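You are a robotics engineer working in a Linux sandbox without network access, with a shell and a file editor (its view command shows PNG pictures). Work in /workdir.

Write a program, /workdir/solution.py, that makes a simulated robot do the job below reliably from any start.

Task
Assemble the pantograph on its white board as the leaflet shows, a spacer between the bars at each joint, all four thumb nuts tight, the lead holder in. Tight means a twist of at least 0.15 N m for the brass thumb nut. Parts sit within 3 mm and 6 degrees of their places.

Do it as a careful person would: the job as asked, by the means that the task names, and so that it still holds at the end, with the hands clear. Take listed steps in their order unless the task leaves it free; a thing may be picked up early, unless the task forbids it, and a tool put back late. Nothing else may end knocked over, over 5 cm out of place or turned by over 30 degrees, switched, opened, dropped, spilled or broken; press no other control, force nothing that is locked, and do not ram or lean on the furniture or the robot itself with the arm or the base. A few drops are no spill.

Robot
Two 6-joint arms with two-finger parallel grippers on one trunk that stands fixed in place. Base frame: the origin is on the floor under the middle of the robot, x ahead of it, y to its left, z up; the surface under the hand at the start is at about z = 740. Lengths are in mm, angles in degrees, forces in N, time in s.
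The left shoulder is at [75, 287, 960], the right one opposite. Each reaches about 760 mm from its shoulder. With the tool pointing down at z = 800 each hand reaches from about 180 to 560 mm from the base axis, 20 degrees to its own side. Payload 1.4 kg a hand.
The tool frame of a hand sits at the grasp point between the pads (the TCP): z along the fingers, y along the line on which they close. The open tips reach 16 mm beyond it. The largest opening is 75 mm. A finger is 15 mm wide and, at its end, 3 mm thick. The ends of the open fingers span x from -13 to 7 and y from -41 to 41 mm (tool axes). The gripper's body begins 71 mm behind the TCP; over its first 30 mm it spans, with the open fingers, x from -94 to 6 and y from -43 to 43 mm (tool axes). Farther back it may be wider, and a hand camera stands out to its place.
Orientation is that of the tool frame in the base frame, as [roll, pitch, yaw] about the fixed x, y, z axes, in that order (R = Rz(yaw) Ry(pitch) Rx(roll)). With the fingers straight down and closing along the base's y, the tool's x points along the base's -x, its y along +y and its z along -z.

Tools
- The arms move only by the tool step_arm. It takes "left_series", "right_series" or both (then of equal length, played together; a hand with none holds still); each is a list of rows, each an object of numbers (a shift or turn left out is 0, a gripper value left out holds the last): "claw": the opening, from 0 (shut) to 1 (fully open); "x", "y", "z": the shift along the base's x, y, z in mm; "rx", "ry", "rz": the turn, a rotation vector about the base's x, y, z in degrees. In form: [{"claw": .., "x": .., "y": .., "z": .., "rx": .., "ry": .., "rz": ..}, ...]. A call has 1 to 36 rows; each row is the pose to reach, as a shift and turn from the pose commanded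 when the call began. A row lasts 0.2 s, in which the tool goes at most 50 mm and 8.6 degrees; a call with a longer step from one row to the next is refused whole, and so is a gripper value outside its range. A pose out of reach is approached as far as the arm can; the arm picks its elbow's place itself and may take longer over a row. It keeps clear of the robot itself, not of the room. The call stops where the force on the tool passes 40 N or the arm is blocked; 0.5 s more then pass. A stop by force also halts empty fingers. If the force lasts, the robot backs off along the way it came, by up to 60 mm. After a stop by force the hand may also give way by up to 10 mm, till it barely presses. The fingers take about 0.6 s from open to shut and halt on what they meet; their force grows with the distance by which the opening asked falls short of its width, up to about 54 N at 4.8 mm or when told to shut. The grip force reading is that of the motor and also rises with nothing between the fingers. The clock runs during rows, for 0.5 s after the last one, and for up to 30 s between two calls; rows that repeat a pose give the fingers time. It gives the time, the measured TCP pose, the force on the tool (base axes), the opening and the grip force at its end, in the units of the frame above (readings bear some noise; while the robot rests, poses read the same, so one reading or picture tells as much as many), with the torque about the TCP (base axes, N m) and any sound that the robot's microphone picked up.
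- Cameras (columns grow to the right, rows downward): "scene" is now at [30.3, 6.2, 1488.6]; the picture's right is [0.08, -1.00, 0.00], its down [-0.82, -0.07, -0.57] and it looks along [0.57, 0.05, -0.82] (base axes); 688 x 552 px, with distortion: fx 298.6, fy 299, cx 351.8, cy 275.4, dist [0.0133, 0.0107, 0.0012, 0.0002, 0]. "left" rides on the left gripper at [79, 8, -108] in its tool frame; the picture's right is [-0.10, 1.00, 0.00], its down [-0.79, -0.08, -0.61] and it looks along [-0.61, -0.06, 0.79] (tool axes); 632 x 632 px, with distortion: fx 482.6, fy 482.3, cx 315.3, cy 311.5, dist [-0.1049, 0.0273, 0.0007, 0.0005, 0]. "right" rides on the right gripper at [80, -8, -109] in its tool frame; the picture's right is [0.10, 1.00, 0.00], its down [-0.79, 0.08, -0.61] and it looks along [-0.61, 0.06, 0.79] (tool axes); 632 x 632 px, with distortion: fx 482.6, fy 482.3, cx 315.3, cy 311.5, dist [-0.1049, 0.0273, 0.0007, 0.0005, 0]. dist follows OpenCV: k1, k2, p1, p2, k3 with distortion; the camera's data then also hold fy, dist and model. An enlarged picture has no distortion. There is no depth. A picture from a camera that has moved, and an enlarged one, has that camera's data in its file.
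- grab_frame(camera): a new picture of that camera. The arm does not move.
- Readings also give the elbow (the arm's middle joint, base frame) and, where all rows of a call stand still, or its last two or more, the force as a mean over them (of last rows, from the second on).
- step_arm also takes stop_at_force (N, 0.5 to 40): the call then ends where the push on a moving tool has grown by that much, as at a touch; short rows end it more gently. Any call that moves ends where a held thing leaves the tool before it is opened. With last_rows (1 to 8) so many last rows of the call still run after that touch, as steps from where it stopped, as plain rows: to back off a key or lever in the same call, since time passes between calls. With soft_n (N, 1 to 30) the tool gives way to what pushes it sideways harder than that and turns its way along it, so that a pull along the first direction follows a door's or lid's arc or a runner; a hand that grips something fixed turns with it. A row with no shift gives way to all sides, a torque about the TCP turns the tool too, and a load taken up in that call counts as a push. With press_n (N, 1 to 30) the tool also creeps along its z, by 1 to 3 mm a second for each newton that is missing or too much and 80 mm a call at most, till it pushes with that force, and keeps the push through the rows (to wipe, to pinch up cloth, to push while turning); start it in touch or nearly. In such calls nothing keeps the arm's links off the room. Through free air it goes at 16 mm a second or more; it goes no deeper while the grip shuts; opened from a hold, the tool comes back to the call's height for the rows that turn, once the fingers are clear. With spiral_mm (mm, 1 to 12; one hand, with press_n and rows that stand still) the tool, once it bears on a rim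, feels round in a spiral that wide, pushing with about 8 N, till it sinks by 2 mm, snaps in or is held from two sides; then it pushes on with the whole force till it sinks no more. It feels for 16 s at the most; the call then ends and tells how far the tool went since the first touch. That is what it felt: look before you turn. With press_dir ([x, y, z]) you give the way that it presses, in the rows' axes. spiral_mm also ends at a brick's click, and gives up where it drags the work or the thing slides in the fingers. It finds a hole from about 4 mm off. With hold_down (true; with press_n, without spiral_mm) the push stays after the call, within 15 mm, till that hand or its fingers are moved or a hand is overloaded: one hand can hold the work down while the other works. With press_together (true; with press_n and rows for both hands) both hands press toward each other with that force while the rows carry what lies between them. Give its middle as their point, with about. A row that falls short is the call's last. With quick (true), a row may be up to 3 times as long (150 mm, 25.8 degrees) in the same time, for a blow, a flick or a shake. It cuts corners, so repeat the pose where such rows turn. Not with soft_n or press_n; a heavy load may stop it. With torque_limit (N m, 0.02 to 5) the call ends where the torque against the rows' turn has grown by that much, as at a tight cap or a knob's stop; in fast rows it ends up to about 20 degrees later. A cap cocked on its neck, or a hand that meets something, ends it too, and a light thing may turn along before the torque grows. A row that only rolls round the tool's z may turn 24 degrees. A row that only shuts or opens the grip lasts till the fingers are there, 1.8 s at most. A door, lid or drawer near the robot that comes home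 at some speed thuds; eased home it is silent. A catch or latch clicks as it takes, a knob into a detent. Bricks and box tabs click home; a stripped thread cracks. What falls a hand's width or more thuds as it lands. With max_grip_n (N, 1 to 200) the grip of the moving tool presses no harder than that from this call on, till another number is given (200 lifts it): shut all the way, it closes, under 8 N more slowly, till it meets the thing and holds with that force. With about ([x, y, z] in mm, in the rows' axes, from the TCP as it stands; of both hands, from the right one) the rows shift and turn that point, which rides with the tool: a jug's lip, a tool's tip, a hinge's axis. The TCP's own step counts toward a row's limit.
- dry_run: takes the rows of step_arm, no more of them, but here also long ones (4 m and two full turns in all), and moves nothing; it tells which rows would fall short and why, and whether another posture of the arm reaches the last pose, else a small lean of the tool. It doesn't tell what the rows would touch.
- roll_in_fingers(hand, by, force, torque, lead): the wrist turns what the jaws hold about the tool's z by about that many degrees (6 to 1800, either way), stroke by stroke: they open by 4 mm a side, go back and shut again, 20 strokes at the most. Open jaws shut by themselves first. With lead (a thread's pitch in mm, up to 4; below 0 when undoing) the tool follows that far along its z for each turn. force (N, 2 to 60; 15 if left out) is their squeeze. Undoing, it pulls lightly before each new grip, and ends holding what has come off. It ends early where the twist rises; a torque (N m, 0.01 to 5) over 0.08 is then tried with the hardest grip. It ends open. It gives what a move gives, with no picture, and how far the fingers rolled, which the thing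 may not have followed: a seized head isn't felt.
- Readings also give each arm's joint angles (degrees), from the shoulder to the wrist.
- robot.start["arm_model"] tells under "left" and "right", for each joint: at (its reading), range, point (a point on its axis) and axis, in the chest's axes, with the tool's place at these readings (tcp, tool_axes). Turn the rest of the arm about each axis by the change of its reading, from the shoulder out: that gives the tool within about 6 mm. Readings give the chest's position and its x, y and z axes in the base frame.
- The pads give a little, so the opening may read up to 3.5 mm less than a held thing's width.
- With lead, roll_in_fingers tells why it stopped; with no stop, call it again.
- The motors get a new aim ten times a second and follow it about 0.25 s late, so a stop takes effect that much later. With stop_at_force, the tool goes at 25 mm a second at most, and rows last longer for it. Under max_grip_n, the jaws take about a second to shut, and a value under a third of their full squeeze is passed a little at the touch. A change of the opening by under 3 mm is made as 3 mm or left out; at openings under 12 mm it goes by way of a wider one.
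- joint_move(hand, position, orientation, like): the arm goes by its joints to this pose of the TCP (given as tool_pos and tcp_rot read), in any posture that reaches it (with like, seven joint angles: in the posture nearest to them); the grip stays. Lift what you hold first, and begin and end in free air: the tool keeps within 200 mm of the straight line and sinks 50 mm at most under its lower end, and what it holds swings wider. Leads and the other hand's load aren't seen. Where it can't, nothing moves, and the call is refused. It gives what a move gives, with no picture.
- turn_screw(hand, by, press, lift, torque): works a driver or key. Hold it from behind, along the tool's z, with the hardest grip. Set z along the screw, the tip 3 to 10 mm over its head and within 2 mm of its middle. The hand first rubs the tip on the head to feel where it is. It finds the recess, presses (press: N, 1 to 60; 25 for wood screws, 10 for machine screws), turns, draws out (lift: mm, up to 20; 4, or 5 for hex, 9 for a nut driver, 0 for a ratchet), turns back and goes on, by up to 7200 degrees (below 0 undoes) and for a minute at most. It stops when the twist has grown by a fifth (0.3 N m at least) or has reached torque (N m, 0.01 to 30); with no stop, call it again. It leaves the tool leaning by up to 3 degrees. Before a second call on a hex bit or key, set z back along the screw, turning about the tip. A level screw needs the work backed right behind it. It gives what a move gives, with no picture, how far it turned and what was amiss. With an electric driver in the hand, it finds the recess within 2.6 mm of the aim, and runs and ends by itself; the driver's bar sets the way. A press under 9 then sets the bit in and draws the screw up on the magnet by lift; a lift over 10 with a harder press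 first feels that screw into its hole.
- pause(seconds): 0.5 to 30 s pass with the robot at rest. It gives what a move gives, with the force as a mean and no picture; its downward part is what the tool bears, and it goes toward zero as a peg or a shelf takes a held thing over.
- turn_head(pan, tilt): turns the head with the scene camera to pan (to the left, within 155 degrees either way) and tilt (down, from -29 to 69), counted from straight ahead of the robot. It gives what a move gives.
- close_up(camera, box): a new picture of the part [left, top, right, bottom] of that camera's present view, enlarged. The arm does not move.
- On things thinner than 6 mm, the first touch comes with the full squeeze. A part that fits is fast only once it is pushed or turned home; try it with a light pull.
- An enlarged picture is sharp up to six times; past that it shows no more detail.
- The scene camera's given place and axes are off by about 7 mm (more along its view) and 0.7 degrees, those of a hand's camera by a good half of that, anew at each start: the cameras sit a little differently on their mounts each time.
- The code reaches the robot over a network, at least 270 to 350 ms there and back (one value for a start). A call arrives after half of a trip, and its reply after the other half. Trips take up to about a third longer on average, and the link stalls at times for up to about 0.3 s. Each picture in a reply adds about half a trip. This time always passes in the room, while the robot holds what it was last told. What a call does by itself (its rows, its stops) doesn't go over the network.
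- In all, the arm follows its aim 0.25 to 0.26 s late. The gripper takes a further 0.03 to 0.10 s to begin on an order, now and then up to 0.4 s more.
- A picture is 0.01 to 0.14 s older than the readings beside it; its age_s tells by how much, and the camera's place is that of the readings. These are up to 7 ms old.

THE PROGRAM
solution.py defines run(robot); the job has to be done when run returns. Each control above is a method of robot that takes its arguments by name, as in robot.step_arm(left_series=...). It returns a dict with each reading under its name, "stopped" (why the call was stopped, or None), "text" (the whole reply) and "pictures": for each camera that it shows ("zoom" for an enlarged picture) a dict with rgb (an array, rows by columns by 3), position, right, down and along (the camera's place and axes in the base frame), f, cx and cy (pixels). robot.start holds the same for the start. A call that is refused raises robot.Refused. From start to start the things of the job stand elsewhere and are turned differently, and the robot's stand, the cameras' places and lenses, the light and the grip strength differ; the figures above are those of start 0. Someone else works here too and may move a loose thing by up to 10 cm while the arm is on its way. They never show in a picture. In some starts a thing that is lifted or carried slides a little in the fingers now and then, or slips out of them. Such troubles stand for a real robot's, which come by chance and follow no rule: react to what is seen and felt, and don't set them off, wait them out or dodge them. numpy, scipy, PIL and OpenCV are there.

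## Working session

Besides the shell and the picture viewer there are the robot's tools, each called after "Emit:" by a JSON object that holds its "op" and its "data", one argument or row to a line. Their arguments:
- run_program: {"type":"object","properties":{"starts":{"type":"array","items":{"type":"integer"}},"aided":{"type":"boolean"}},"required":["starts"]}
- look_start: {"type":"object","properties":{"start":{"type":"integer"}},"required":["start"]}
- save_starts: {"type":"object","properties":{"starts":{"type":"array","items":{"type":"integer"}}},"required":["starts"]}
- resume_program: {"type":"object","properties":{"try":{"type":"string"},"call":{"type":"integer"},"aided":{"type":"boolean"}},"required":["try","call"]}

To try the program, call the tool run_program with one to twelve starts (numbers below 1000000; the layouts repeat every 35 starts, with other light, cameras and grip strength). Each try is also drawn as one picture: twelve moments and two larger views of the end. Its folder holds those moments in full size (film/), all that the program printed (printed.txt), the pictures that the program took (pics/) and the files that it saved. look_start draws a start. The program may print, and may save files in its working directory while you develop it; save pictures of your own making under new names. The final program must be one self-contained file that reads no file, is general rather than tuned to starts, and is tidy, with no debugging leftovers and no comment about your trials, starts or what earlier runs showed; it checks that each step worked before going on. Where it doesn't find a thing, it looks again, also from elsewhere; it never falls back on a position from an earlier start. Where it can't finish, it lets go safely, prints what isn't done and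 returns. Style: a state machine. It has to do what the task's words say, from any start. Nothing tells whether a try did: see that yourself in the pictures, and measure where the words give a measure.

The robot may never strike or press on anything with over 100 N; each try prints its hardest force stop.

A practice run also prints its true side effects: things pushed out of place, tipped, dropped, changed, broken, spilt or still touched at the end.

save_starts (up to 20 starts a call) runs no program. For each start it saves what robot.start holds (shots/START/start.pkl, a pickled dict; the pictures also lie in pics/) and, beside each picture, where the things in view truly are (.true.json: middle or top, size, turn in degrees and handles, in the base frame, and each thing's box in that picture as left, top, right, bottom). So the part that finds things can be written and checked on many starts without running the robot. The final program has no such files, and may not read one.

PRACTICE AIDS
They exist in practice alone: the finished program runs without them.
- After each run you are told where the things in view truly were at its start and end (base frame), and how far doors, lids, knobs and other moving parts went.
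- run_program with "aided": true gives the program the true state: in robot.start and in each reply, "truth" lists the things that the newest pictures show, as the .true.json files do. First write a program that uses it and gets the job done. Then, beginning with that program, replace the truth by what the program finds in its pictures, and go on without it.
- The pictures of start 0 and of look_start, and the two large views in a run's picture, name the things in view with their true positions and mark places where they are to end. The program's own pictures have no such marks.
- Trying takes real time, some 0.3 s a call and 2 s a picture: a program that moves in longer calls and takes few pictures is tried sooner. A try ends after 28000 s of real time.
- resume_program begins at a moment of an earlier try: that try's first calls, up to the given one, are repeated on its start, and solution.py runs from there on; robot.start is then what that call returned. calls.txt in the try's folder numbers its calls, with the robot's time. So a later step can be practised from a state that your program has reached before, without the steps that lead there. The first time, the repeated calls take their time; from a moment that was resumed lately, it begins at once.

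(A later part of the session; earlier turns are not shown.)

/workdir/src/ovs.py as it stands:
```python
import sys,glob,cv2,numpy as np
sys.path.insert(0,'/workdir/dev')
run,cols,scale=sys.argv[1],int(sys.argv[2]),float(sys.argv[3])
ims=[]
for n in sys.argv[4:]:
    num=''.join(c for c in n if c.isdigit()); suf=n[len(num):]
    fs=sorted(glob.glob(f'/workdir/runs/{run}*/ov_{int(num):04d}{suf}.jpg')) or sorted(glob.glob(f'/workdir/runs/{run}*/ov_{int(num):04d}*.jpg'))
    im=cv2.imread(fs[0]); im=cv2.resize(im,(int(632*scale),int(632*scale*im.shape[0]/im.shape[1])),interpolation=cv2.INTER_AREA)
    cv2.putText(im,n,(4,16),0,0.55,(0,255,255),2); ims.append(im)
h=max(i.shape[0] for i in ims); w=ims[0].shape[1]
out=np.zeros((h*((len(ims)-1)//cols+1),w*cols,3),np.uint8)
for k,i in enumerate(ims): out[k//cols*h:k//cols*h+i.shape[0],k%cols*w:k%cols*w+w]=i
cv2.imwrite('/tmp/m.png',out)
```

View /workdir/runs/021_start31/film.png

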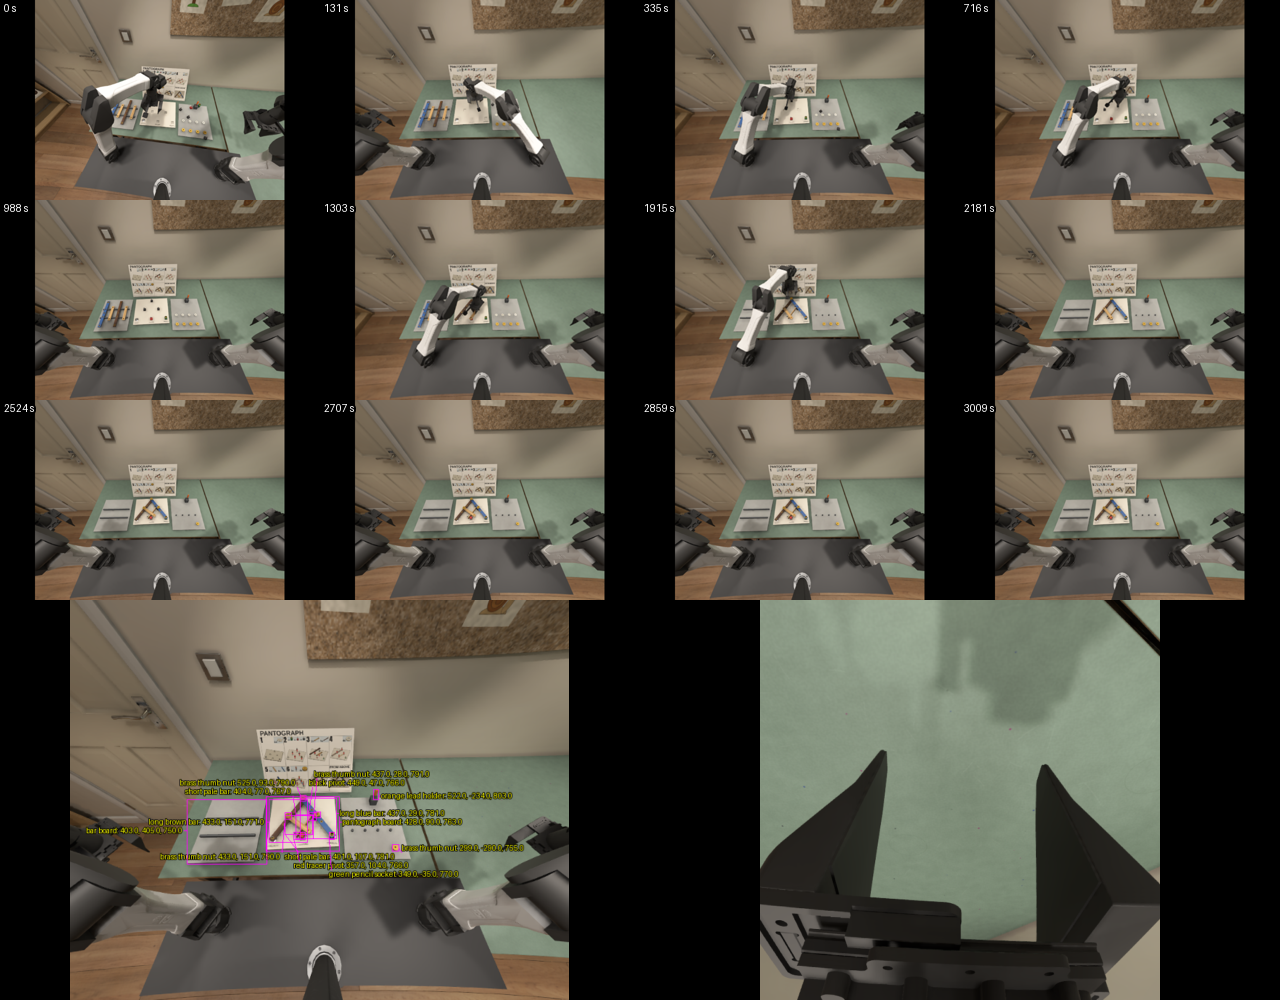

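```bash
cd /workdir; ls runs/021_start31/ | grep "^ov_1[01]" | tr '\n' ' '; python3 src/ovs.py 021_start31 3 0.75 1098 1099b 1114 1132 1133b 1144
```

```text
ov_1001.jpg ov_1016.jpg ov_1018.jpg ov_1023.jpg ov_1025.jpg ov_1026.jpg ov_1026b.jpg ov_1033.jpg ov_1035.jpg ov_1086.jpg ov_1089.jpg ov_1096.jpg ov_1098.jpg ov_1099.jpg ov_1099b.jpg ov_1112.jpg ov_1114.jpg ov_1115.jpg ov_1121s12.jpg ov_1121s4.jpg ov_1121s59.jpg ov_1121s68.jpg ov_1123.jpg ov_1125.jpg ov_1130.jpg ov_1132.jpg ov_1133.jpg ov_1133b.jpg ov_1142.jpg ov_1144.jpg ov_1145.jpg ov_1151s12.jpg ov_1151s4.jpg ov_1151s59.jpg ov_1151s68.jpg ov_1153.jpg ov_1159s12.jpg ov_1159s4.jpg ov_1159s59.jpg ov_1159s68.jpg ov_1161.jpg ov_1167.jpg ov_1169.jpg ov_1170.jpg ov_1170b.jpg ov_1182.jpg ov_1184.jpg ov_1185.jpg ov_1191s12.jpg ov_1191s4.jpg ov_1191s59.jpg ov_1191s68.jpg ov_1193.jpg ov_1199.jpg 
```

View /tmp/m.png

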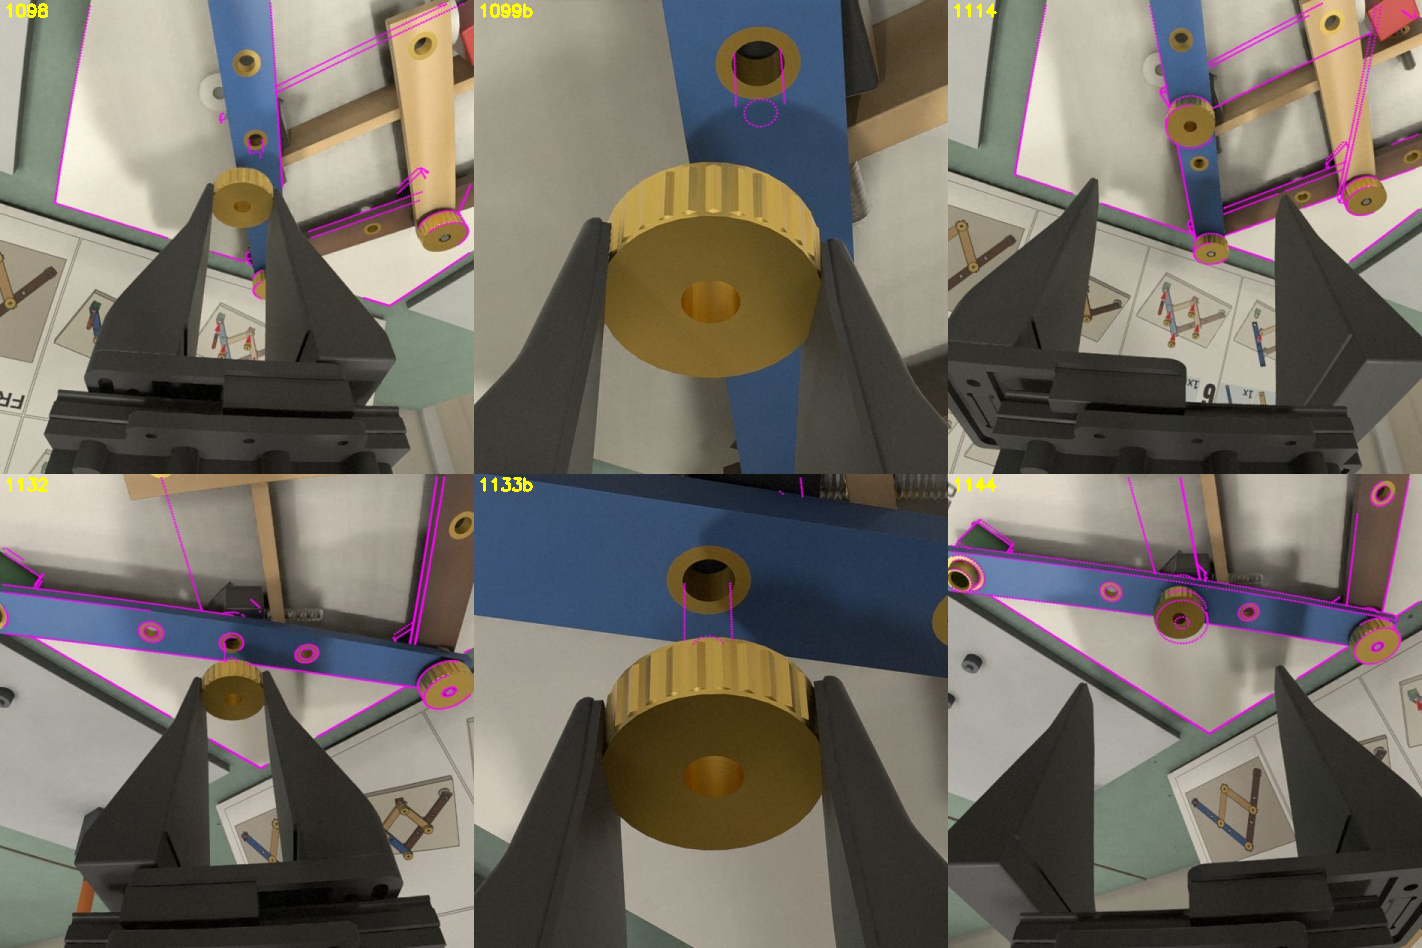

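```bash
cd /workdir/runs; awk 'NR>=700 && NR<=1080' 021_start31/log.txt | grep -v "settle \|  seen\|== CHOOSE\|== FETCH\|== INSERT\|== CHECK\|== RECOVER" | cut -c1-175
```

```text
[567 1286s] INSERT short pale bar from tracer to right lean 1.37
[569 1290s] board [-0.3  0.7 -0.2 -0.4 -0.1 -0. ] 0.82 876
[569 1290s] load short pale bar [ 0.1  0.  -0.4  1.2  0.4  0. ] 0.97 338 truth [390.0, 59.0, 814.0] tilt 1 yaw -32.0 d [ 0.3 -0.6  0.2] mytilt 1.0
[571 1295s]    settled [-0.5 -0.1  0.8 -0.  -0.  -0. ] lag [-1.  -0.2  1.6 -0.  -0.  -0.1]
[573 1297s] load short pale bar [-0.1 -0.   0.2 -0.2 -0.2 -0. ] 0.99 338 truth [390.0, 59.0, 794.0] tilt 1 yaw -32.0 d [ 0.7 -0.6 -0.3] mytilt 0.5
[573 1297s]   step (0, 0) 22.5 over 0.57 off [-0.4  0.1 22.9  0.  -0.2  0.1] F[-2.0, 0.2, 0.2] T[0.01, -0.02, -0.02] gap 21.0
[575 1300s] load short pale bar [-0.  -0.   0.1  0.1 -0.  -0. ] 0.95 338 truth [391.0, 59.0, 788.0] tilt 1 yaw -32.0 d [ 0.4 -0.8 -0.2] mytilt 0.5
[575 1300s]   step (0, 0) 16.0 over 1.13 off [ 0.3 -0.1 16.9 -0.  -0.2  0.2] F[-0.7, -0.3, 0.5] T[0.03, 0.04, 0.0] gap 21.0
[577 1303s] load short pale bar [ 0.   0.  -0.1 -0.1  0.1  0. ] 0.92 338 truth [391.0, 59.0, 780.0] tilt 1 yaw -32.0 d [-0.6 -1.2  0. ] mytilt 0.4
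[577 1303s]   step (0, 0) 9.5 over -0.15 off [-0.6 -0.5  9.2  0.1 -0.2  0.1] F[-0.6, 0.9, 0.2] T[0.02, 0.01, 0.03] gap 21.0
[579 1306s] load short pale bar [-0.  -0.   0.   0.2 -0.   0. ] 0.93 338 truth [391.0, 59.0, 773.0] tilt 1 yaw -32.0 d [-0.2 -0.7  0.1] mytilt 0.6
[579 1306s]   step (0, 0) 3.0 over -0.46 off [-0.2 -0.   2.3 -0.1 -0.2  0.1] F[1.1, 0.1, 0.1] T[0.01, 0.01, 0.03] gap 21.0
[581 1310s] load short pale bar [ 0.   0.  -0.1 -0.1  0.6  0. ] 0.94 338 truth [391.0, 59.0, 771.0] tilt 0 yaw -32.0 d [-0.6 -0.8 -0.6] mytilt 0.3
[581 1310s]   step (0, 0) 0.0 over -0.05 off [-0.6 -0.1 -0.4  0.3  0.3  0.1] F[-0.8, 0.8, 5.6] T[0.06, 0.03, -0.04] gap 21.0
[585 1315s] mounted short pale bar [-0.2 -0.7  0.7 -0.2  0.2  0. ] 0.96 407 truth [391.0, 59.0, 771.0] tilt 0 yaw -32.0 d [-0.5 -1.3  0.7] mytilt 0.3
[585 1315s] FETCH spacer on the top joint left cost 0.36 at [ 374.6 -117.3  760. ] lean 20.09 width 20
[587 1320s] loose spacer [-0.7 -1.   0.7  0.   0.3 10. ] 0.95 235 truth [378.0, -125.0, 759.0] tilt 0 yaw -90.0 d [-1.1 -1.6  0.8] mytilt 0.1
[589 1325s]    settled [-0.7  0.1  1.1 -0.   0.   0. ] lag [-0.7  0.1  1.2 -0.   0.   0. ]
[590 1326s] gripped 18.8 [-1.  -0.2  1.1 -0.   0.  -0.1]
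[592 1328s] load spacer [-0.4  0.1 -0.4  0.8  0.1 -0.3] 0.78 163 truth [377.0, -126.0, 807.0] tilt 1 yaw -90.0 d [-0.6 -1.9  1. ] mytilt 1.1
[592 1328s] INSERT spacer on the top joint lean 20.12
[594 1332s] board [ 0.7 -0.3  0.9 -0.1 -0.1 -0.2] 0.87 1350
[595 1332s] load spacer [ 0.3  0.  -0.5 -0.   0.1  0. ] 0.87 162 truth [523.0, 94.0, 816.0] tilt 0 yaw -37.0 d [-0.9 -0.8  1.5] mytilt 0.1
[595 1332s] bearer [-0.5 -0.4  0.1  0.  -0.  -0. ] 0.95 57
[599 1340s]    settled [-0.2  0.2 -1.3  0.   0.1  0. ] lag [-2.1 -0.3 -0.3  0.1  0.3 -0.1]
[600 1342s]   step (0, 0) 16.5 over 0.14 off [-0.  -0.6 16.6 -0.  -0.  -0.1] F[-2.6, 0.5, 0.6] T[0.0, 0.02, -0.02] gap 18.8
[601 1344s]   step (0, 0) 10.0 over 0.38 off [ 0.6  0.3 10.4 -0.  -0.   0. ] F[0.1, 0.1, 0.3] T[-0.03, 0.01, 0.02] gap 18.8
[602 1346s]   step (0, 0) 7.0 over -2.68 off [ 0.   0.3  4.3 -0.  -0.1  0. ] F[-1.7, 1.0, 0.8] T[-0.02, 0.04, 0.0] gap 18.8
[606 1350s] mounted spacer [ 0.  -1.1  1.2  0.  -0.1  0.1] 0.93 204 truth [525.0, 93.0, 776.0] tilt 0 yaw -37.0 d [-0.  -0.7  1.2] mytilt 0.1
[606 1350s] FETCH spacer on the left joint left cost 1.2 at [ 375.3 -172.4  760. ] lean 28.13 width 20
[608 1356s] loose spacer [ 0.2 -0.1  0.3  0.   0.3  1.7] 0.94 237 truth [378.0, -180.0, 759.0] tilt 0 yaw -90.0 d [-0.1 -1.   0.4] mytilt 0.1
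[611 1362s]    settled [-0.  -0.8  0.  -0.2 -0.1  0. ] lag [-1.4 -0.6  1.7 -0.2 -0.2 -0. ]
[612 1363s] gripped 18.5 [ 0.3 -1.1 -0.1 -0.3 -0.3  0.1]
[614 1364s] load spacer [-0.6  0.1 -1.8  0.1  0.6 -0. ] 0.82 173 truth [376.0, -178.0, 806.0] tilt 0 yaw -98.0 d [ 1.2 -0.7  1.2] mytilt 0.5
[614 1364s] INSERT spacer on the left joint lean 28.6
[616 1370s] board [ 0.8  0.9 -0.1  0.1 -0.1  0.1] 0.9 1026
[617 1370s] load spacer [-0.  -0.  -0.   0.1 -0.1 -0. ] 0.9 173 truth [432.0, 149.0, 814.0] tilt 0 yaw -17.0 d [-1.2 -0.2 -0. ] mytilt 0.1
[617 1370s] bearer [-0.  0. -0.  0. -0. -0.] 0.97 80
[619 1374s]    settled [-0.2  0.2  0.6 -0.1 -0.1 -0. ] lag [-0.8 -0.3  1.7 -0.2 -0.2 -0. ]
[620 1376s]   step (0, 0) 16.5 over 0.05 off [-0.1 -0.2 16.5 -0.1 -0.1 -0. ] F[-0.2, -0.1, 1.5] T[0.02, 0.03, 0.0] gap 18.5
[621 1379s]   step (0, 0) 10.0 over -0.37 off [-0.5  0.6  9.6 -0.  -0.1 -0.1] F[0.6, 0.0, 0.1] T[0.0, 0.04, 0.0] gap 18.5
[622 1381s]   step (0, 0) 7.0 over -2.7 off [-1.1  0.6  4.3 -0.1 -0.2 -0. ] F[0.5, -0.3, 1.1] T[-0.01, 0.04, 0.0] gap 18.5
[626 1385s] mounted spacer [-0.   0.6  0.5  0.  -0.1 -0.2] 0.96 211 truth [433.0, 152.0, 776.0] tilt 0 yaw -17.0 d [-0.2 -0.2  0.5] mytilt 0.1
[626 1385s] FETCH spacer on the right joint right cost 0.37 at [ 376.7 -282.5  760. ] lean 19.91 width 20
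[629 1398s] loose spacer [-0.6  0.1  0.4  0.1  0.2  8.4] 0.97 236 truth [378.0, -290.0, 759.0] tilt 0 yaw -90.0 d [-2.5 -1.7  0.4] mytilt 0.1
[631 1402s]    settled [ 0.8 -0.7  0.2 -0.2  0.   0.1] lag [ 0.8 -0.7  0.2 -0.2  0.   0.1]
[632 1404s] gripped 18.5 [-0.5 -0.2  0.2 -0.2  0.3  0.1]
[634 1405s] load spacer [ 0.9  0.1 -0.2  1.2  0.1 -0.4] 0.75 156 truth [380.0, -289.0, 808.0] tilt 1 yaw -90.0 d [-2.4 -2.   0.7] mytilt 1.1
[634 1405s] INSERT spacer on the right joint lean 20.14
[636 1410s] board [-2.1 -2.   0.  -0.2  0.1 -0.2] 0.84 1232
[637 1410s] load spacer [-7.   1.3 15.1  0.1 10.2  0.2] 0.57 164 truth [441.0, 32.0, 817.0] tilt 1 yaw -135.0 d [  7.4   8.4 -11. ] mytilt 10.1
[637 1410s] bearer [-0.2 -0.1 -0.1 -0.  -0.  -0. ] 0.93 57
[640 1416s]    settled [ 0.5 -0.   1.3  0.1  0.1  0.1] lag [ 0.  -0.7 -0.1 -0.2  0.2  0.2]
[641 1419s]   step (0, 0) 16.5 over 1.66 off [-0.   0.2 18.2  0.2  0.   0.2] F[-0.4, 0.4, 0.0] T[-0.01, -0.01, 0.02] gap 18.5
[642 1421s]   step (0, 0) 10.0 over 2.36 off [ 0.5  0.5 12.4  0.2  0.   0.2] F[-0.4, 0.7, 0.2] T[-0.01, 0.0, 0.02] gap 18.5
[643 1423s]   step (0, 0) 7.0 over 5.08 off [ 5.   4.9 12.1  1.1 -1.   0.2] F[-2.8, -1.8, 6.1] T[-0.04, -0.04, -0.01] gap 18.5
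[645 1424s] board [ 2.4  2.4 -1.5 -0.   0.2  0.8] 0.78 611
[646 1424s] load spacer [  9.6  -1.1 -13.5   0.4 -10.4   0.5] 0.75 157 truth [432.0, 22.0, 798.0] tilt 11 yaw -135.0 d [-2.8 -2.4 -0.6] mytilt 11.2
[646 1424s] bearer [ 0.1  0.2 -0.   0.   0.   0.1] 0.81 42
[653 1436s]    settled [ 1.2  0.6  0.5  0.1 -0.1  0.1] lag [ 9.8  6.7  4.6  1.6 -2.1  0.2]
[654 1438s]   step (0, 0) 7.0 over 0.32 off [ 3.2  4.   7.3  0.8 -0.7  0.2] F[1.6, 1.5, 4.9] T[-0.01, 0.03, 0.04] gap 18.5
[658 1442s] mounted spacer [-0.4  0.1 17.8  1.9 -2.5  0. ] 0.23 224 truth [470.0, 68.0, 758.0] tilt 0 yaw -71.0 d [-33.4 -38.7  35.8] mytilt 3.1
[660 1444s] board [-2.1 -1.6  0.3 -0.   0.  -0.6] 0.67 1420
[661 1444s] mounted spacer [ 0.3  0.9 -1.2  0.3  4.8  0.1] 0.23 142 truth [470.0, 68.0, 758.0] tilt 0 yaw -71.0 d [-32.5 -37.8  16.8] mytilt 4.8
[661 1444s] TROUBLE CHECK the spacer does not sit in its place
[661 1444s] == SURVEY real 2275 cpu 476
[664 1453s] board 0.77 1889 [-1.3 -1.   0.1 -0.   0.  -0.2]
[667 1453s] FETCH spacer on the right joint right cost 0.66 at [ 376.3 -227.3  760. ] lean 9.94 width 20
[669 1478s] loose spacer [-0.2 -0.1  0.7 -0.   0.2  0.5] 0.94 235 truth [379.0, -235.0, 759.0] tilt 0 yaw -90.0 d [-0.9 -0.1  0.7] mytilt 0.1
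[671 1482s]    settled [ 0.5 -0.1  0.6 -0.  -0.2  0. ] lag [ 0.5 -0.1  0.6 -0.  -0.2  0. ]
[672 1483s] gripped 18.5 [-0.2 -0.4  0.4  0.  -0.  -0.1]
[674 1485s] load spacer [ 1.2  0.1  0.4 -0.3  0.4  0.1] 0.76 165 truth [380.0, -235.0, 805.0] tilt 0 yaw -90.0 d [ 0.1 -0.3  0.5] mytilt 0.4
[674 1485s] INSERT spacer on the right joint lean 10.37
[676 1489s] board [-0.5 -0.5 -0.1 -0.1  0.   0. ] 0.59 1171
[677 1489s] load spacer [ 4.4 -0.5 -4.1 -0.3 -9.4 -0.4] 0.43 197 truth [439.0, 30.0, 815.0] tilt 1 yaw -127.0 d [-3.4 -2.9  3.5] mytilt 9.8
[677 1489s] bearer [-0.  -0.5 -0.1  0.   0.   0. ] 0.1 103
[684 1501s]    settled [-14.8 -13.4 -13.4   0.2  -0.1   0.3] lag [ 1.4  0.8  0.4  0.3 -0.4  0.3]
[685 1503s]   step (0, 0) 16.5 over -11.62 off [-16.5 -16.    4.9  -0.3   0.3   0.3] F[0.1, -0.6, 0.8] T[-0.02, 0.01, 0.0] gap 18.5
[686 1505s]   step (0, 0) 10.0 over -12.5 off [-17.4 -16.7  -2.5  -0.8   0.6   0.3] F[-1.4, -2.9, 0.6] T[0.06, 0.01, 0.03] gap 18.5
[687 1507s]   step (0, 0) 7.0 over -13.87 off [-17.7 -16.4  -6.9  -0.5   0.4   0.3] F[-2.8, -3.4, 1.4] T[0.02, -0.01, 0.01] gap 18.5
[691 1512s] mounted spacer [-1.  -2.3  9.   0.5 -0.8 -0. ] 0.26 211 truth [425.0, 16.0, 758.0] tilt 0 yaw -128.0 d [11.1 10.9 27. ] mytilt 0.9
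[693 1514s] board [ 0.   0.3  1.4 -0.2  0.3  0.1] 0.53 633
[694 1514s] mounted spacer [ 0.6 -0.5  1.3  1.5 -3.8  0.1] 0.23 210 truth [425.0, 16.0, 758.0] tilt 0 yaw -128.0 d [12.6 12.8 19.3] mytilt 4.1
[694 1514s] TROUBLE CHECK the spacer does not sit in its place
[694 1514s] == SURVEY real 2401 cpu 495
[697 1523s] board 0.77 1889 [-1.3 -1.   0.1 -0.   0.  -0.2]
[700 1523s] == SEEK real 2438 cpu 511
[702 1546s] FETCH spacer on the right joint left cost 0.63 at [417.8  20.3 760.5] lean 0.16 width 20
[705 1560s] loose spacer [ 2.2  3.2 -0.9 -0.  -0.   4.6] 0.77 105 truth [425.0, 16.0, 758.0] tilt 0 yaw -128.0 d [-0.  -0.6  0.6] mytilt 0.2
[708 1566s]    settled [-0.7 -0.2  0.1 -0.1 -0.1  0. ] lag [-1.5 -0.8  1.6 -0.2 -0.2 -0.1]
[711 1570s] gripped 18.5 [-0.8 -0.   0.4 -0.1 -0.   0. ]
[713 1571s] load spacer [ 0.1  0.  -0.1 -0.1 -0.1  0. ] 0.74 156 truth [424.0, 17.0, 812.0] tilt 0 yaw -128.0 d [1.1 0.5 0. ] mytilt 0.2
[713 1571s] INSERT spacer on the right joint lean 0.11
[715 1574s] board [ 1.2  1.2 -0.5 -0.7  0.3 -0.2] 0.56 722
[716 1574s] load spacer [ 0.   0.  -0.   0.   0.1  0. ] 0.72 156 truth [437.0, 29.0, 814.0] tilt 0 yaw -130.0 d [-0.4 -0.7 -0.3] mytilt 0.3
[716 1574s] bearer [-0.  -0.2  0.   0.   0.  -0.1] 0.1 125
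[720 1581s]    settled [-0.1  0.   0.2  0.1  0.1  0.1] lag [-1.7 -0.6  0.5  0.1  0.   0.2]
[721 1583s]   step (0, 0) 16.5 over 1.11 off [ 0.4  0.1 17.6  0.1  0.1  0.1] F[-0.1, 0.0, 1.1] T[0.03, -0.02, -0.01] gap 18.5
[722 1585s]   step (0, 0) 10.0 over 0.96 off [ 0.7  0.3 11.   0.2  0.1  0.2] F[-0.6, 0.2, 0.9] T[0.01, 0.01, -0.02] gap 18.5
[723 1587s]   step (0, 0) 7.0 over -2.71 off [-0.5  0.5  4.3  0.2  0.1  0.1] F[0.0, 0.7, 1.2] T[0.0, 0.01, 0.02] gap 18.5
[727 1591s] mounted spacer [1.4 1.2 2.4 1.7 0.1 0.3] 0.93 210 truth [439.0, 31.0, 778.0] tilt 2 yaw -130.0 d [-0.5 -0.5  0.4] mytilt 1.7
[727 1591s] == SEEK real 2528 cpu 516
[734 1614s] FETCH spacer on the tracer joint left cost 0.58 at [461.6  77.5 759. ] lean 0.05 width 20
[737 1629s] loose spacer [ 3.5 -0.3  0.7 -0.  -0.  -0.9] 0.8 234 truth [470.0, 68.0, 758.0] tilt 0 yaw -71.0 d [-0.6 -0.6  0.7] mytilt 0.1
[740 1635s]    settled [-0.7 -0.7  0.6 -0.1 -0.1  0.1] lag [-1.9 -0.9  1.3 -0.2 -0.2  0.2]
[743 1639s] gripped 18.2 [ 0.7 -0.4  1.8 -0.1 -0.  -0.1]
[745 1640s] load spacer [-0.5  0.1 -0.8 -0.1  0.2  0. ] 0.76 152 truth [472.0, 68.0, 807.0] tilt 0 yaw -71.0 d [-0.3 -0.1  1. ] mytilt 0.1
[745 1640s] INSERT spacer on the tracer joint lean 0.25
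[747 1647s] board [-1.3 -1.6  0.6 -0.1  0.1  0.4] 0.6 1288
[748 1647s] load spacer [ 0.2  0.  -0.2 -0.2  0.2  0. ] 0.74 152 truth [345.0, 88.0, 813.0] tilt 0 yaw 91.0 d [-0.  -0.1  0.7] mytilt 0.2
[748 1647s] bearer [-0.4 -0.3  0.   0.   0.   0. ] 0.11 98
[753 1656s]    settled [-0.1  0.4  0.2 -0.  -0.   0.2] lag [-0.8 -0.2  1.2  0.  -0.   0.1]
[754 1658s]   step (0, 0) 16.5 over 1.09 off [ 0.3  0.3 17.6 -0.  -0.   0.3] F[-1.4, -0.4, 1.7] T[0.0, 0.01, -0.04] gap 18.2
[755 1660s]   step (0, 0) 10.0 over 0.85 off [-0.6  0.4 10.8  0.  -0.1  0.2] F[0.7, -0.1, 0.1] T[0.01, 0.01, 0.0] gap 18.2
[756 1662s]   step (0, 0) 7.0 over -2.3 off [-0.8  0.4  4.7  0.  -0.1  0.2] F[0.1, -0.6, 0.8] T[-0.04, -0.02, -0.01] gap 18.2
[760 1666s] mounted spacer [-0.6 -0.1  2.8  1.1 -0.3 -0. ] 0.96 210 truth [345.0, 88.0, 778.0] tilt 1 yaw 92.0 d [-0.5 -1.1  0.8] mytilt 1.2
[762 1668s] board [-0.3 -0.3 -0.1 -0.2  0.  -0.1] 0.63 1294
[763 1668s] mounted spacer [-0.1  0.5  2.5  1.1 -0.2 -0.1] 0.95 214 truth [345.0, 88.0, 778.0] tilt 1 yaw 92.0 d [-0.1 -0.5  0.5] mytilt 1.2
[763 1668s] TROUBLE CHECK the spacer does not sit in its place
[763 1668s] == SURVEY real 2640 cpu 524
[766 1675s] board 0.75 1917 [-1.3 -1.   0.1 -0.   0.  -0.2]
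[769 1675s] FETCH spacer on the tracer joint left cost 0.02 at [333.   93.1 793. ] lean 0.1 width 20
[771 1697s] loose spacer [-2.2  0.1 -1.9  0.  -0.   4.5] 0.28 223 truth [345.0, 88.0, 778.0] tilt 1 yaw 92.0 d [-8.3 -1.9 12.1] mytilt 0.1
[773 1700s] FETCH spacer on the tracer joint left cost 0.02 at [337.5  94.2 781.3] lean 1.77 width 20
[775 1703s] loose spacer [ 1.1 -0.1 -2.1  0.1  0.5 10.9] 0.9 210 truth [345.0, 88.0, 778.0] tilt 1 yaw 92.0 d [-0.6 -1.1  0.2] mytilt 1.4
[783 1715s]    settled [ 1.1 -0.8 -0.5 -0.  -0.5 -0.1] lag [-1.  -1.3  0.6 -0.  -0.2 -0. ]
[786 1719s] gripped 24.8 [ 0.4 -0.2 -1.2  0.  -0.3 -0. ]
[787 1720s] TROUBLE FETCH the fingers missed the spacer
[787 1720s] == SURVEY real 2725 cpu 538
[790 1726s] board 0.74 1908 [-1.2 -1.1  0.1 -0.   0.  -0.2]
[793 1726s] FETCH spacer on the tracer joint left cost 0.51 at [263.9  47.1 743. ] lean 0.13 width 20
[795 1750s] loose spacer [-0.1  0.7  0.1 -0.1  0.1  0.6] 0.85 233 truth [269.0, 41.0, 742.0] tilt 180 yaw 56.0 d [0.1 0.5 0.1] mytilt 0.1
[797 1755s]    settled [-0.6 -0.4  1.1  0.  -0.4  0. ] lag [-0.6 -0.4  1.1  0.  -0.4  0. ]
[800 1759s] gripped 18.8 [-0.7 -0.3  0.9 -0.  -0.1  0. ]
[802 1761s] load spacer [-1.1  0.1 -0.6 -0.4  0.1  0. ] 0.83 162 truth [268.0, 41.0, 806.0] tilt 180 yaw 56.0 d [0.5 0.9 0.4] mytilt 0.3
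[802 1761s] INSERT spacer on the tracer joint lean 0.44
[804 1767s] board [-0.1 -0.1  0.5 -0.1  0.2  0.3] 0.64 1171
[805 1767s] load spacer [ 0.2  0.  -0.2  0.   0.1  0. ] 0.8 161 truth [344.0, 86.0, 813.0] tilt 179 yaw 177.0 d [-0.7 -0.3  0.8] mytilt 0.2
[805 1767s] bearer [-0.2 -0.2  0.  -0.  -0.   0.4] 0.12 80
[808 1773s]    settled [ 0.1  0.4 -0.1  0.  -0.1  0. ] lag [-1.6 -0.4  0.9  0.1 -0.1 -0.1]
[809 1776s]   step (0, 0) 16.5 over 1.1 off [ 0.9  0.4 17.6  0.  -0.1  0. ] F[-0.2, -0.4, 1.8] T[0.04, 0.06, -0.05] gap 18.8
[810 1778s]   step (0, 0) 10.0 over 0.65 off [ 0.1  0.3 10.6  0.  -0.1  0. ] F[-0.3, -0.6, 0.6] T[0.0, 0.03, -0.02] gap 18.8
[811 1780s]   step (0, 0) 7.0 over -2.79 off [ 0.6  0.4  4.2  0.  -0.1  0. ] F[0.0, 0.7, -0.4] T[0.03, -0.01, 0.01] gap 18.8
[815 1784s] mounted spacer [ 0.3 -0.4  2.8  1.  -1.6 -0.1] 0.9 209 truth [346.0, 87.0, 778.0] tilt 178 yaw 178.0 d [-0.7 -0.3  0.8] mytilt 1.9
[817 1786s] board [-0.5 -0.5  0.5  0.   0.1 -0.1] 0.7 1432
[818 1786s] mounted spacer [ 0.6  0.1  2.7  1.  -1.5  0. ] 0.91 220 truth [346.0, 87.0, 778.0] tilt 178 yaw 178.0 d [-0.4  0.2  0.7] mytilt 1.8
[818 1786s] FETCH short pale bar from left to tracer left cost 0.02 at [392.6 442.8 765.7] lean 0.53 width 22
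[820 1793s] loose short pale bar [-0.4  0.4  1.1 -0.  -0.4  0. ] 0.96 441 truth [403.0, 435.0, 764.0] tilt 0 yaw 0.0 d [1.4 0.7 0.8] mytilt 0.6
[823 1799s]    settled [ 0.  -0.1 -0.7  0.1 -0.2  0. ] lag [-1.5 -0.6 -0.3  0.3 -0.3 -0.1]
[824 1800s] gripped 21.0 [ 0.  -0.2 -0.4  0.1 -0.2  0. ]
[826 1801s] load short pale bar [-0.5  0.  -0.6 -0.4  0.1 -0.1] 0.99 337 truth [402.0, 435.0, 808.0] tilt 0 yaw 0.0 d [ 2.1 -0.1  1.4] mytilt 0.9
[826 1801s] INSERT short pale bar from left to tracer lean 0.45
[828 1806s] board [ 0.4 -0.8  0.6 -0.2  0.2 -0.2] 0.59 1145
[828 1806s] load short pale bar [ 0.1  0.  -0.2  0.2  0.3 -0. ] 0.96 338 truth [388.0, 119.0, 814.0] tilt 1 yaw 36.0 d [0.  0.5 0.3] mytilt 0.1
[834 1816s]    settled [-0.3 -0.3 -0.7 -0.   0.   0. ] lag [-1.7  0.4 -0.3  0.1  0.2 -0.1]
[836 1818s] load short pale bar [-0.1 -0.   0.1 -0.3 -0.2  0. ] 0.99 337 truth [389.0, 118.0, 794.0] tilt 1 yaw 36.0 d [-0.6  0.   0.3] mytilt 0.2
[836 1818s]   step (0, 0) 12.5 over 0.38 off [-0.6 -1.2 12.7  0.3 -0.  -0. ] F[0.8, 0.6, 0.1] T[-0.01, 0.04, 0.01] gap 21.0
[838 1822s] load short pale bar [-0.  -0.1  0.1  0.6  0.   0. ] 0.96 337 truth [389.0, 118.0, 787.0] tilt 1 yaw 36.0 d [-0.4 -0.5  0.5] mytilt 0.5
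[838 1822s]   step (0, 0) 6.0 over 0.11 off [-0.4 -1.8  5.9 -0.2 -0.5 -0.1] F[0.5, -0.5, 0.3] T[0.0, -0.01, -0.03] gap 21.0
[840 1826s] load short pale bar [ 0.  -0.  -0.   0.2  0.   0. ] 0.95 336 truth [389.0, 117.0, 782.0] tilt 1 yaw 36.0 d [-0.6  0.4 -0.5] mytilt 0.8
[840 1826s]   step (0, 0) 0.0 over -0.02 off [-0.6 -1.9 -0.1 -0.5 -0.3 -0. ] F[0.6, 1.5, 6.0] T[-0.02, 0.09, 0.07] gap 21.0
[844 1830s] mounted short pale bar [-0.2  0.9  1.2 -0.3 -0.9  1. ] 0.99 413 truth [390.0, 119.0, 782.0] tilt 1 yaw 37.0 d [-0.4 -0.4  0.2] mytilt 1.0
[844 1830s] FETCH long blue bar from top to pencil left cost 0.89 at [391.9 500.7 765.8] lean 0.63 width 22
[846 1836s] loose long blue bar [ 0.3 -0.3  2.1 -0.1 -0.  -0. ] 1.0 445 truth [403.0, 493.0, 764.0] tilt 0 yaw 0.0 d [0.8 0.8 1.8] mytilt 0.6
[849 1842s]    settled [-0.7 -0.8 -0.3  0.2  0.  -0.2] lag [-1.7 -0.6  1.5  0.3  0.  -0. ]
[850 1843s] gripped 21.2 [-0.2 -0.1 -0.6  0.2  0.  -0.1]
[852 1845s] load long blue bar [-1.3 -0.1 -0.2  0.7 -0.   0.2] 0.99 744 truth [404.0, 493.0, 808.0] tilt 0 yaw 0.0 d [0.7 0.9 2.3] mytilt 0.1
[852 1845s] INSERT long blue bar from top to pencil lean 0.73
[854 1852s] board [ 0.7  0.9 -0.4 -0.1 -0.   0. ] 0.79 372
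[854 1852s] load long blue bar [-0.  -0.   0.1  0.  -0.1 -0. ] 1.0 719 truth [436.0, 29.0, 812.0] tilt 0 yaw -144.0 d [-0.4 -0.1  0.3] mytilt 0.4
[861 1863s]    settled [-0.1  0.4 -0.2  0.  -0.1  0.2] lag [-1.8 -0.5 -1.5 -0.1  0.1  0.2]
[863 1866s] load long blue bar [ 0.   0.  -0.1 -0.1  0.1 -0. ] 0.99 744 truth [437.0, 30.0, 795.0] tilt 0 yaw -144.0 d [ 1.1  1.4 -0.5] mytilt 0.1
[863 1866s]   step (0, 0) 12.5 over 1.52 off [ 0.9  2.1 13.9  0.1  0.1  0.2] F[-0.9, 1.0, -0.1] T[-0.01, 0.04, 0.0] gap 21.2
[865 1869s] load long blue bar [-0. -0.  0. -0. -0.  0.] 0.99 744 truth [438.0, 30.0, 789.0] tilt 0 yaw -144.0 d [ 0.9  1.1 -0.3] mytilt 0.1
[865 1869s]   step (0, 0) 6.0 over 2.24 off [1.7 1.8 8.1 0.  0.1 0.3] F[-0.8, 0.0, 0.6] T[0.01, -0.01, 0.01] gap 21.2
[867 1873s] load long blue bar [-0.   0.   0.  -0.1  0.1 -0. ] 0.89 745 truth [438.0, 30.0, 781.0] tilt 0 yaw -144.0 d [ 0.2  0.9 -0.4] mytilt 0.2
[867 1873s]   step (0, 0) 0.0 over 0.3 off [ 1.1  1.6  0.   0.  -0.2  0.2] F[-0.7, -1.0, 4.3] T[0.03, 0.04, 0.01] gap 21.2
[871 1878s] mounted long blue bar [-2.1 -0.3 -0.1 -0.2  0.1  0.1] 0.96 403 truth [438.0, 30.0, 781.0] tilt 0 yaw -144.0 d [ 0.6  0.8 -0.1] mytilt 0.2
[871 1878s] FETCH thumb nut on the top joint left cost 0.31 at [ 295.5 -118.6  757.6] lean 10.24 width 25.0
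[873 1886s] loose thumb nut [-1.5  0.6  2.   0.1  0.3 -0.9] 0.92 297 truth [299.0, -125.0, 755.0] tilt 0 yaw -90.0 d [-2.4  0.9  2.6] mytilt 0.1
[875 1890s]    settled [ 0.3  0.6  1.3  0.  -0.1  0.2] lag [ 0.3  0.6  1.3  0.  -0.1  0.2]
[876 1892s] gripped 23.5 [-0.7  0.1  0.9  0.1 -0.1  0.2]
[878 1893s] load thumb nut [-1.   0.2  0.2 -0.2 -0.2  0. ] 1.0 204 truth [298.0, -125.0, 807.0] tilt 0 yaw -90.0 d [-1.7  0.8  1.9] mytilt 0.2
[878 1893s] INSERT thumb nut on the top joint lean 9.8
[880 1898s] board [ 0.1  0.1  0.9  0.1 -0.1  0.1] 0.86 1824
[881 1898s] load thumb nut [ 0.1  0.  -0.2 -0.   0.  -0. ] 0.99 204 truth [524.0, 93.0, 816.0] tilt 0 yaw -27.0 d [-0.5  0.   1.9] mytilt 0.2
[881 1898s] bearer [ 0.7 -0.3  0.1  0.   0.   0. ] 0.91 43
[885 1905s]    settled [ 0.3 -0.2  0.9 -0.  -0.1  0.2] lag [-0.9 -0.3  0.2 -0.1 -0.  -0.1]
[886 1907s]   step (0, 0) 6.5 over 1.09 off [-1.1  0.3  7.6  0.1 -0.   0.1] F[1.6, -0.8, 0.6] T[0.01, 0.05, -0.02] gap 23.5
[887 1909s]   step (0, 0) 6.0 over 0.49 off [-1.1  0.6  6.5  0.1  0.1  0.2] F[3.8, -2.6, 6.6] T[0.06, 0.0, 0.03] gap 23.5
[891 1913s] mounted thumb nut [-0.6  0.2  2.9  0.  -0.1 -0.9] 0.89 297 truth [525.0, 94.0, 796.0] tilt 0 yaw -26.0 d [-0.7 -0.4  3.4] mytilt 0.1
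[893 1915s] board [ 0.  -0.   1.3  0.3 -0.3  0.1] 0.91 838
```

```bash
cd /workdir/runs; for d in 008_* 007_* 021_*; do echo $d $(ls -l --time-style=full-iso $d/pics | awk 'NR>1{print $7}' | sort | sed -n '1p;$p' | cut -c1-8 | tr '\n' ' ') "| " $(ls -l --time-style=full-iso $d | awk 'NR>1{print $7}' | sort | sed -n '1p;$p' | cut -c1-8| tr '\n' ' '); done; nproc; free -m; df -h /workdir | tail -1; du -sh /workdir/runs/021*; head -5 021_start23/calls.txt; tail -3 021_start23/calls.txt; ls 021_start23/pics | head -20
```

```text
008_start0 00:00:00 00:00:00 |  00:00:00 21:26:07
008_start1 00:00:00 00:00:00 |  00:00:00 21:25:06
008_start12 00:00:00 00:00:00 |  00:00:00 21:27:00
008_start13 00:00:00 00:00:00 |  00:00:00 21:26:59
008_start19 00:00:00 00:00:00 |  00:00:00 21:25:00
008_start25 00:00:00 00:00:00 |  00:00:00 21:26:57
008_start3 00:00:00 00:00:00 |  00:00:00 21:25:00
008_start32 00:00:00 00:00:00 |  00:00:00 21:26:01
008_start4 00:00:00 00:00:00 |  00:00:00 21:24:59
008_start5 00:00:00 00:00:00 |  00:00:00 21:26:01
008_start7 00:00:00 00:00:00 |  00:00:00 21:26:02
008_start9 00:00:00 00:00:00 |  00:00:00 21:27:00
007_start10 00:00:00 00:00:00 |  00:00:00 21:11:00
007_start3 00:00:00 00:00:00 |  00:00:00 21:11:07
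021_start23 00:00:00 00:00:00 |  00:00:00 23:49:27
021_start31 00:00:00 00:00:00 |  00:00:00 23:59:54
2
               total        used        free      shared  buff/cache   available
Mem:            3984         311        3547          13         352        3673
Swap:              0           0           0
/dev/vda        252G  2.6G   79G   4% /
134M	/workdir/runs/021_start23
305M	/workdir/runs/021_start31
1 3.2 s step_arm
2 6.5 s step_arm
3 8.0 s turn_head
4 8.3 s grab_frame
5 16.8 s close_up
860 1913.5 s step_arm
861 1913.8 s grab_frame
862 1922.1 s step_arm
000_left.json
000_left.png
000_right.json
000_right.png
000_scene.json
000_scene.png
005_scene.json
005_scene.png
006_zoom.json
006_zoom.png
008_zoom.json
008_zoom.png
009_zoom.json
009_zoom.png
010_zoom.json
010_zoom.png
014_zoom.json
014_zoom.png
016_zoom.json
016_zoom.png
```

```bash
cd /workdir; python3 src/ovs.py 021_start23 3 0.8 447 449 630 658 753 761; python3 - <<'E'
import json,glob
for f in sorted(glob.glob('/workdir/runs/021_start23/pics/*.json')):
    n=int(f.split('/')[-1][:3])
    if 440<n<770: print(f.split('/')[-1], end=' ')
E
cat runs/021_start23/pics/000_left.json | head -c 600
```

```text
444_zoom.json 446_right.json 452_zoom.json 454_zoom.json 456_zoom.json 460_zoom.json 462_zoom.json 465_zoom.json 467_zoom.json 469_zoom.json 475_zoom.json 477_right.json 478_zoom.json 490_zoom.json 492_right.json 675_scene.json 676_zoom.json 677_zoom.json 678_zoom.json 679_zoom.json 681_right.json 704_scene.json 705_zoom.json 706_zoom.json 707_zoom.json 708_zoom.json 710_right.json {"position": [213.4, 418.1, 1079.1], "right": [0.0896, 0.9959, 0.0066], "down": [0.7859, -0.0748, 0.6139], "along": [0.6119, -0.0498, -0.7894], "f": 482.6, "cx": 315.3, "cy": 311.5, "fy": 482.3, "dist": [-0.1049, 0.0273, 0.0007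, 0.0005, 0], "model": "radial", "age_s": 0.043}
```

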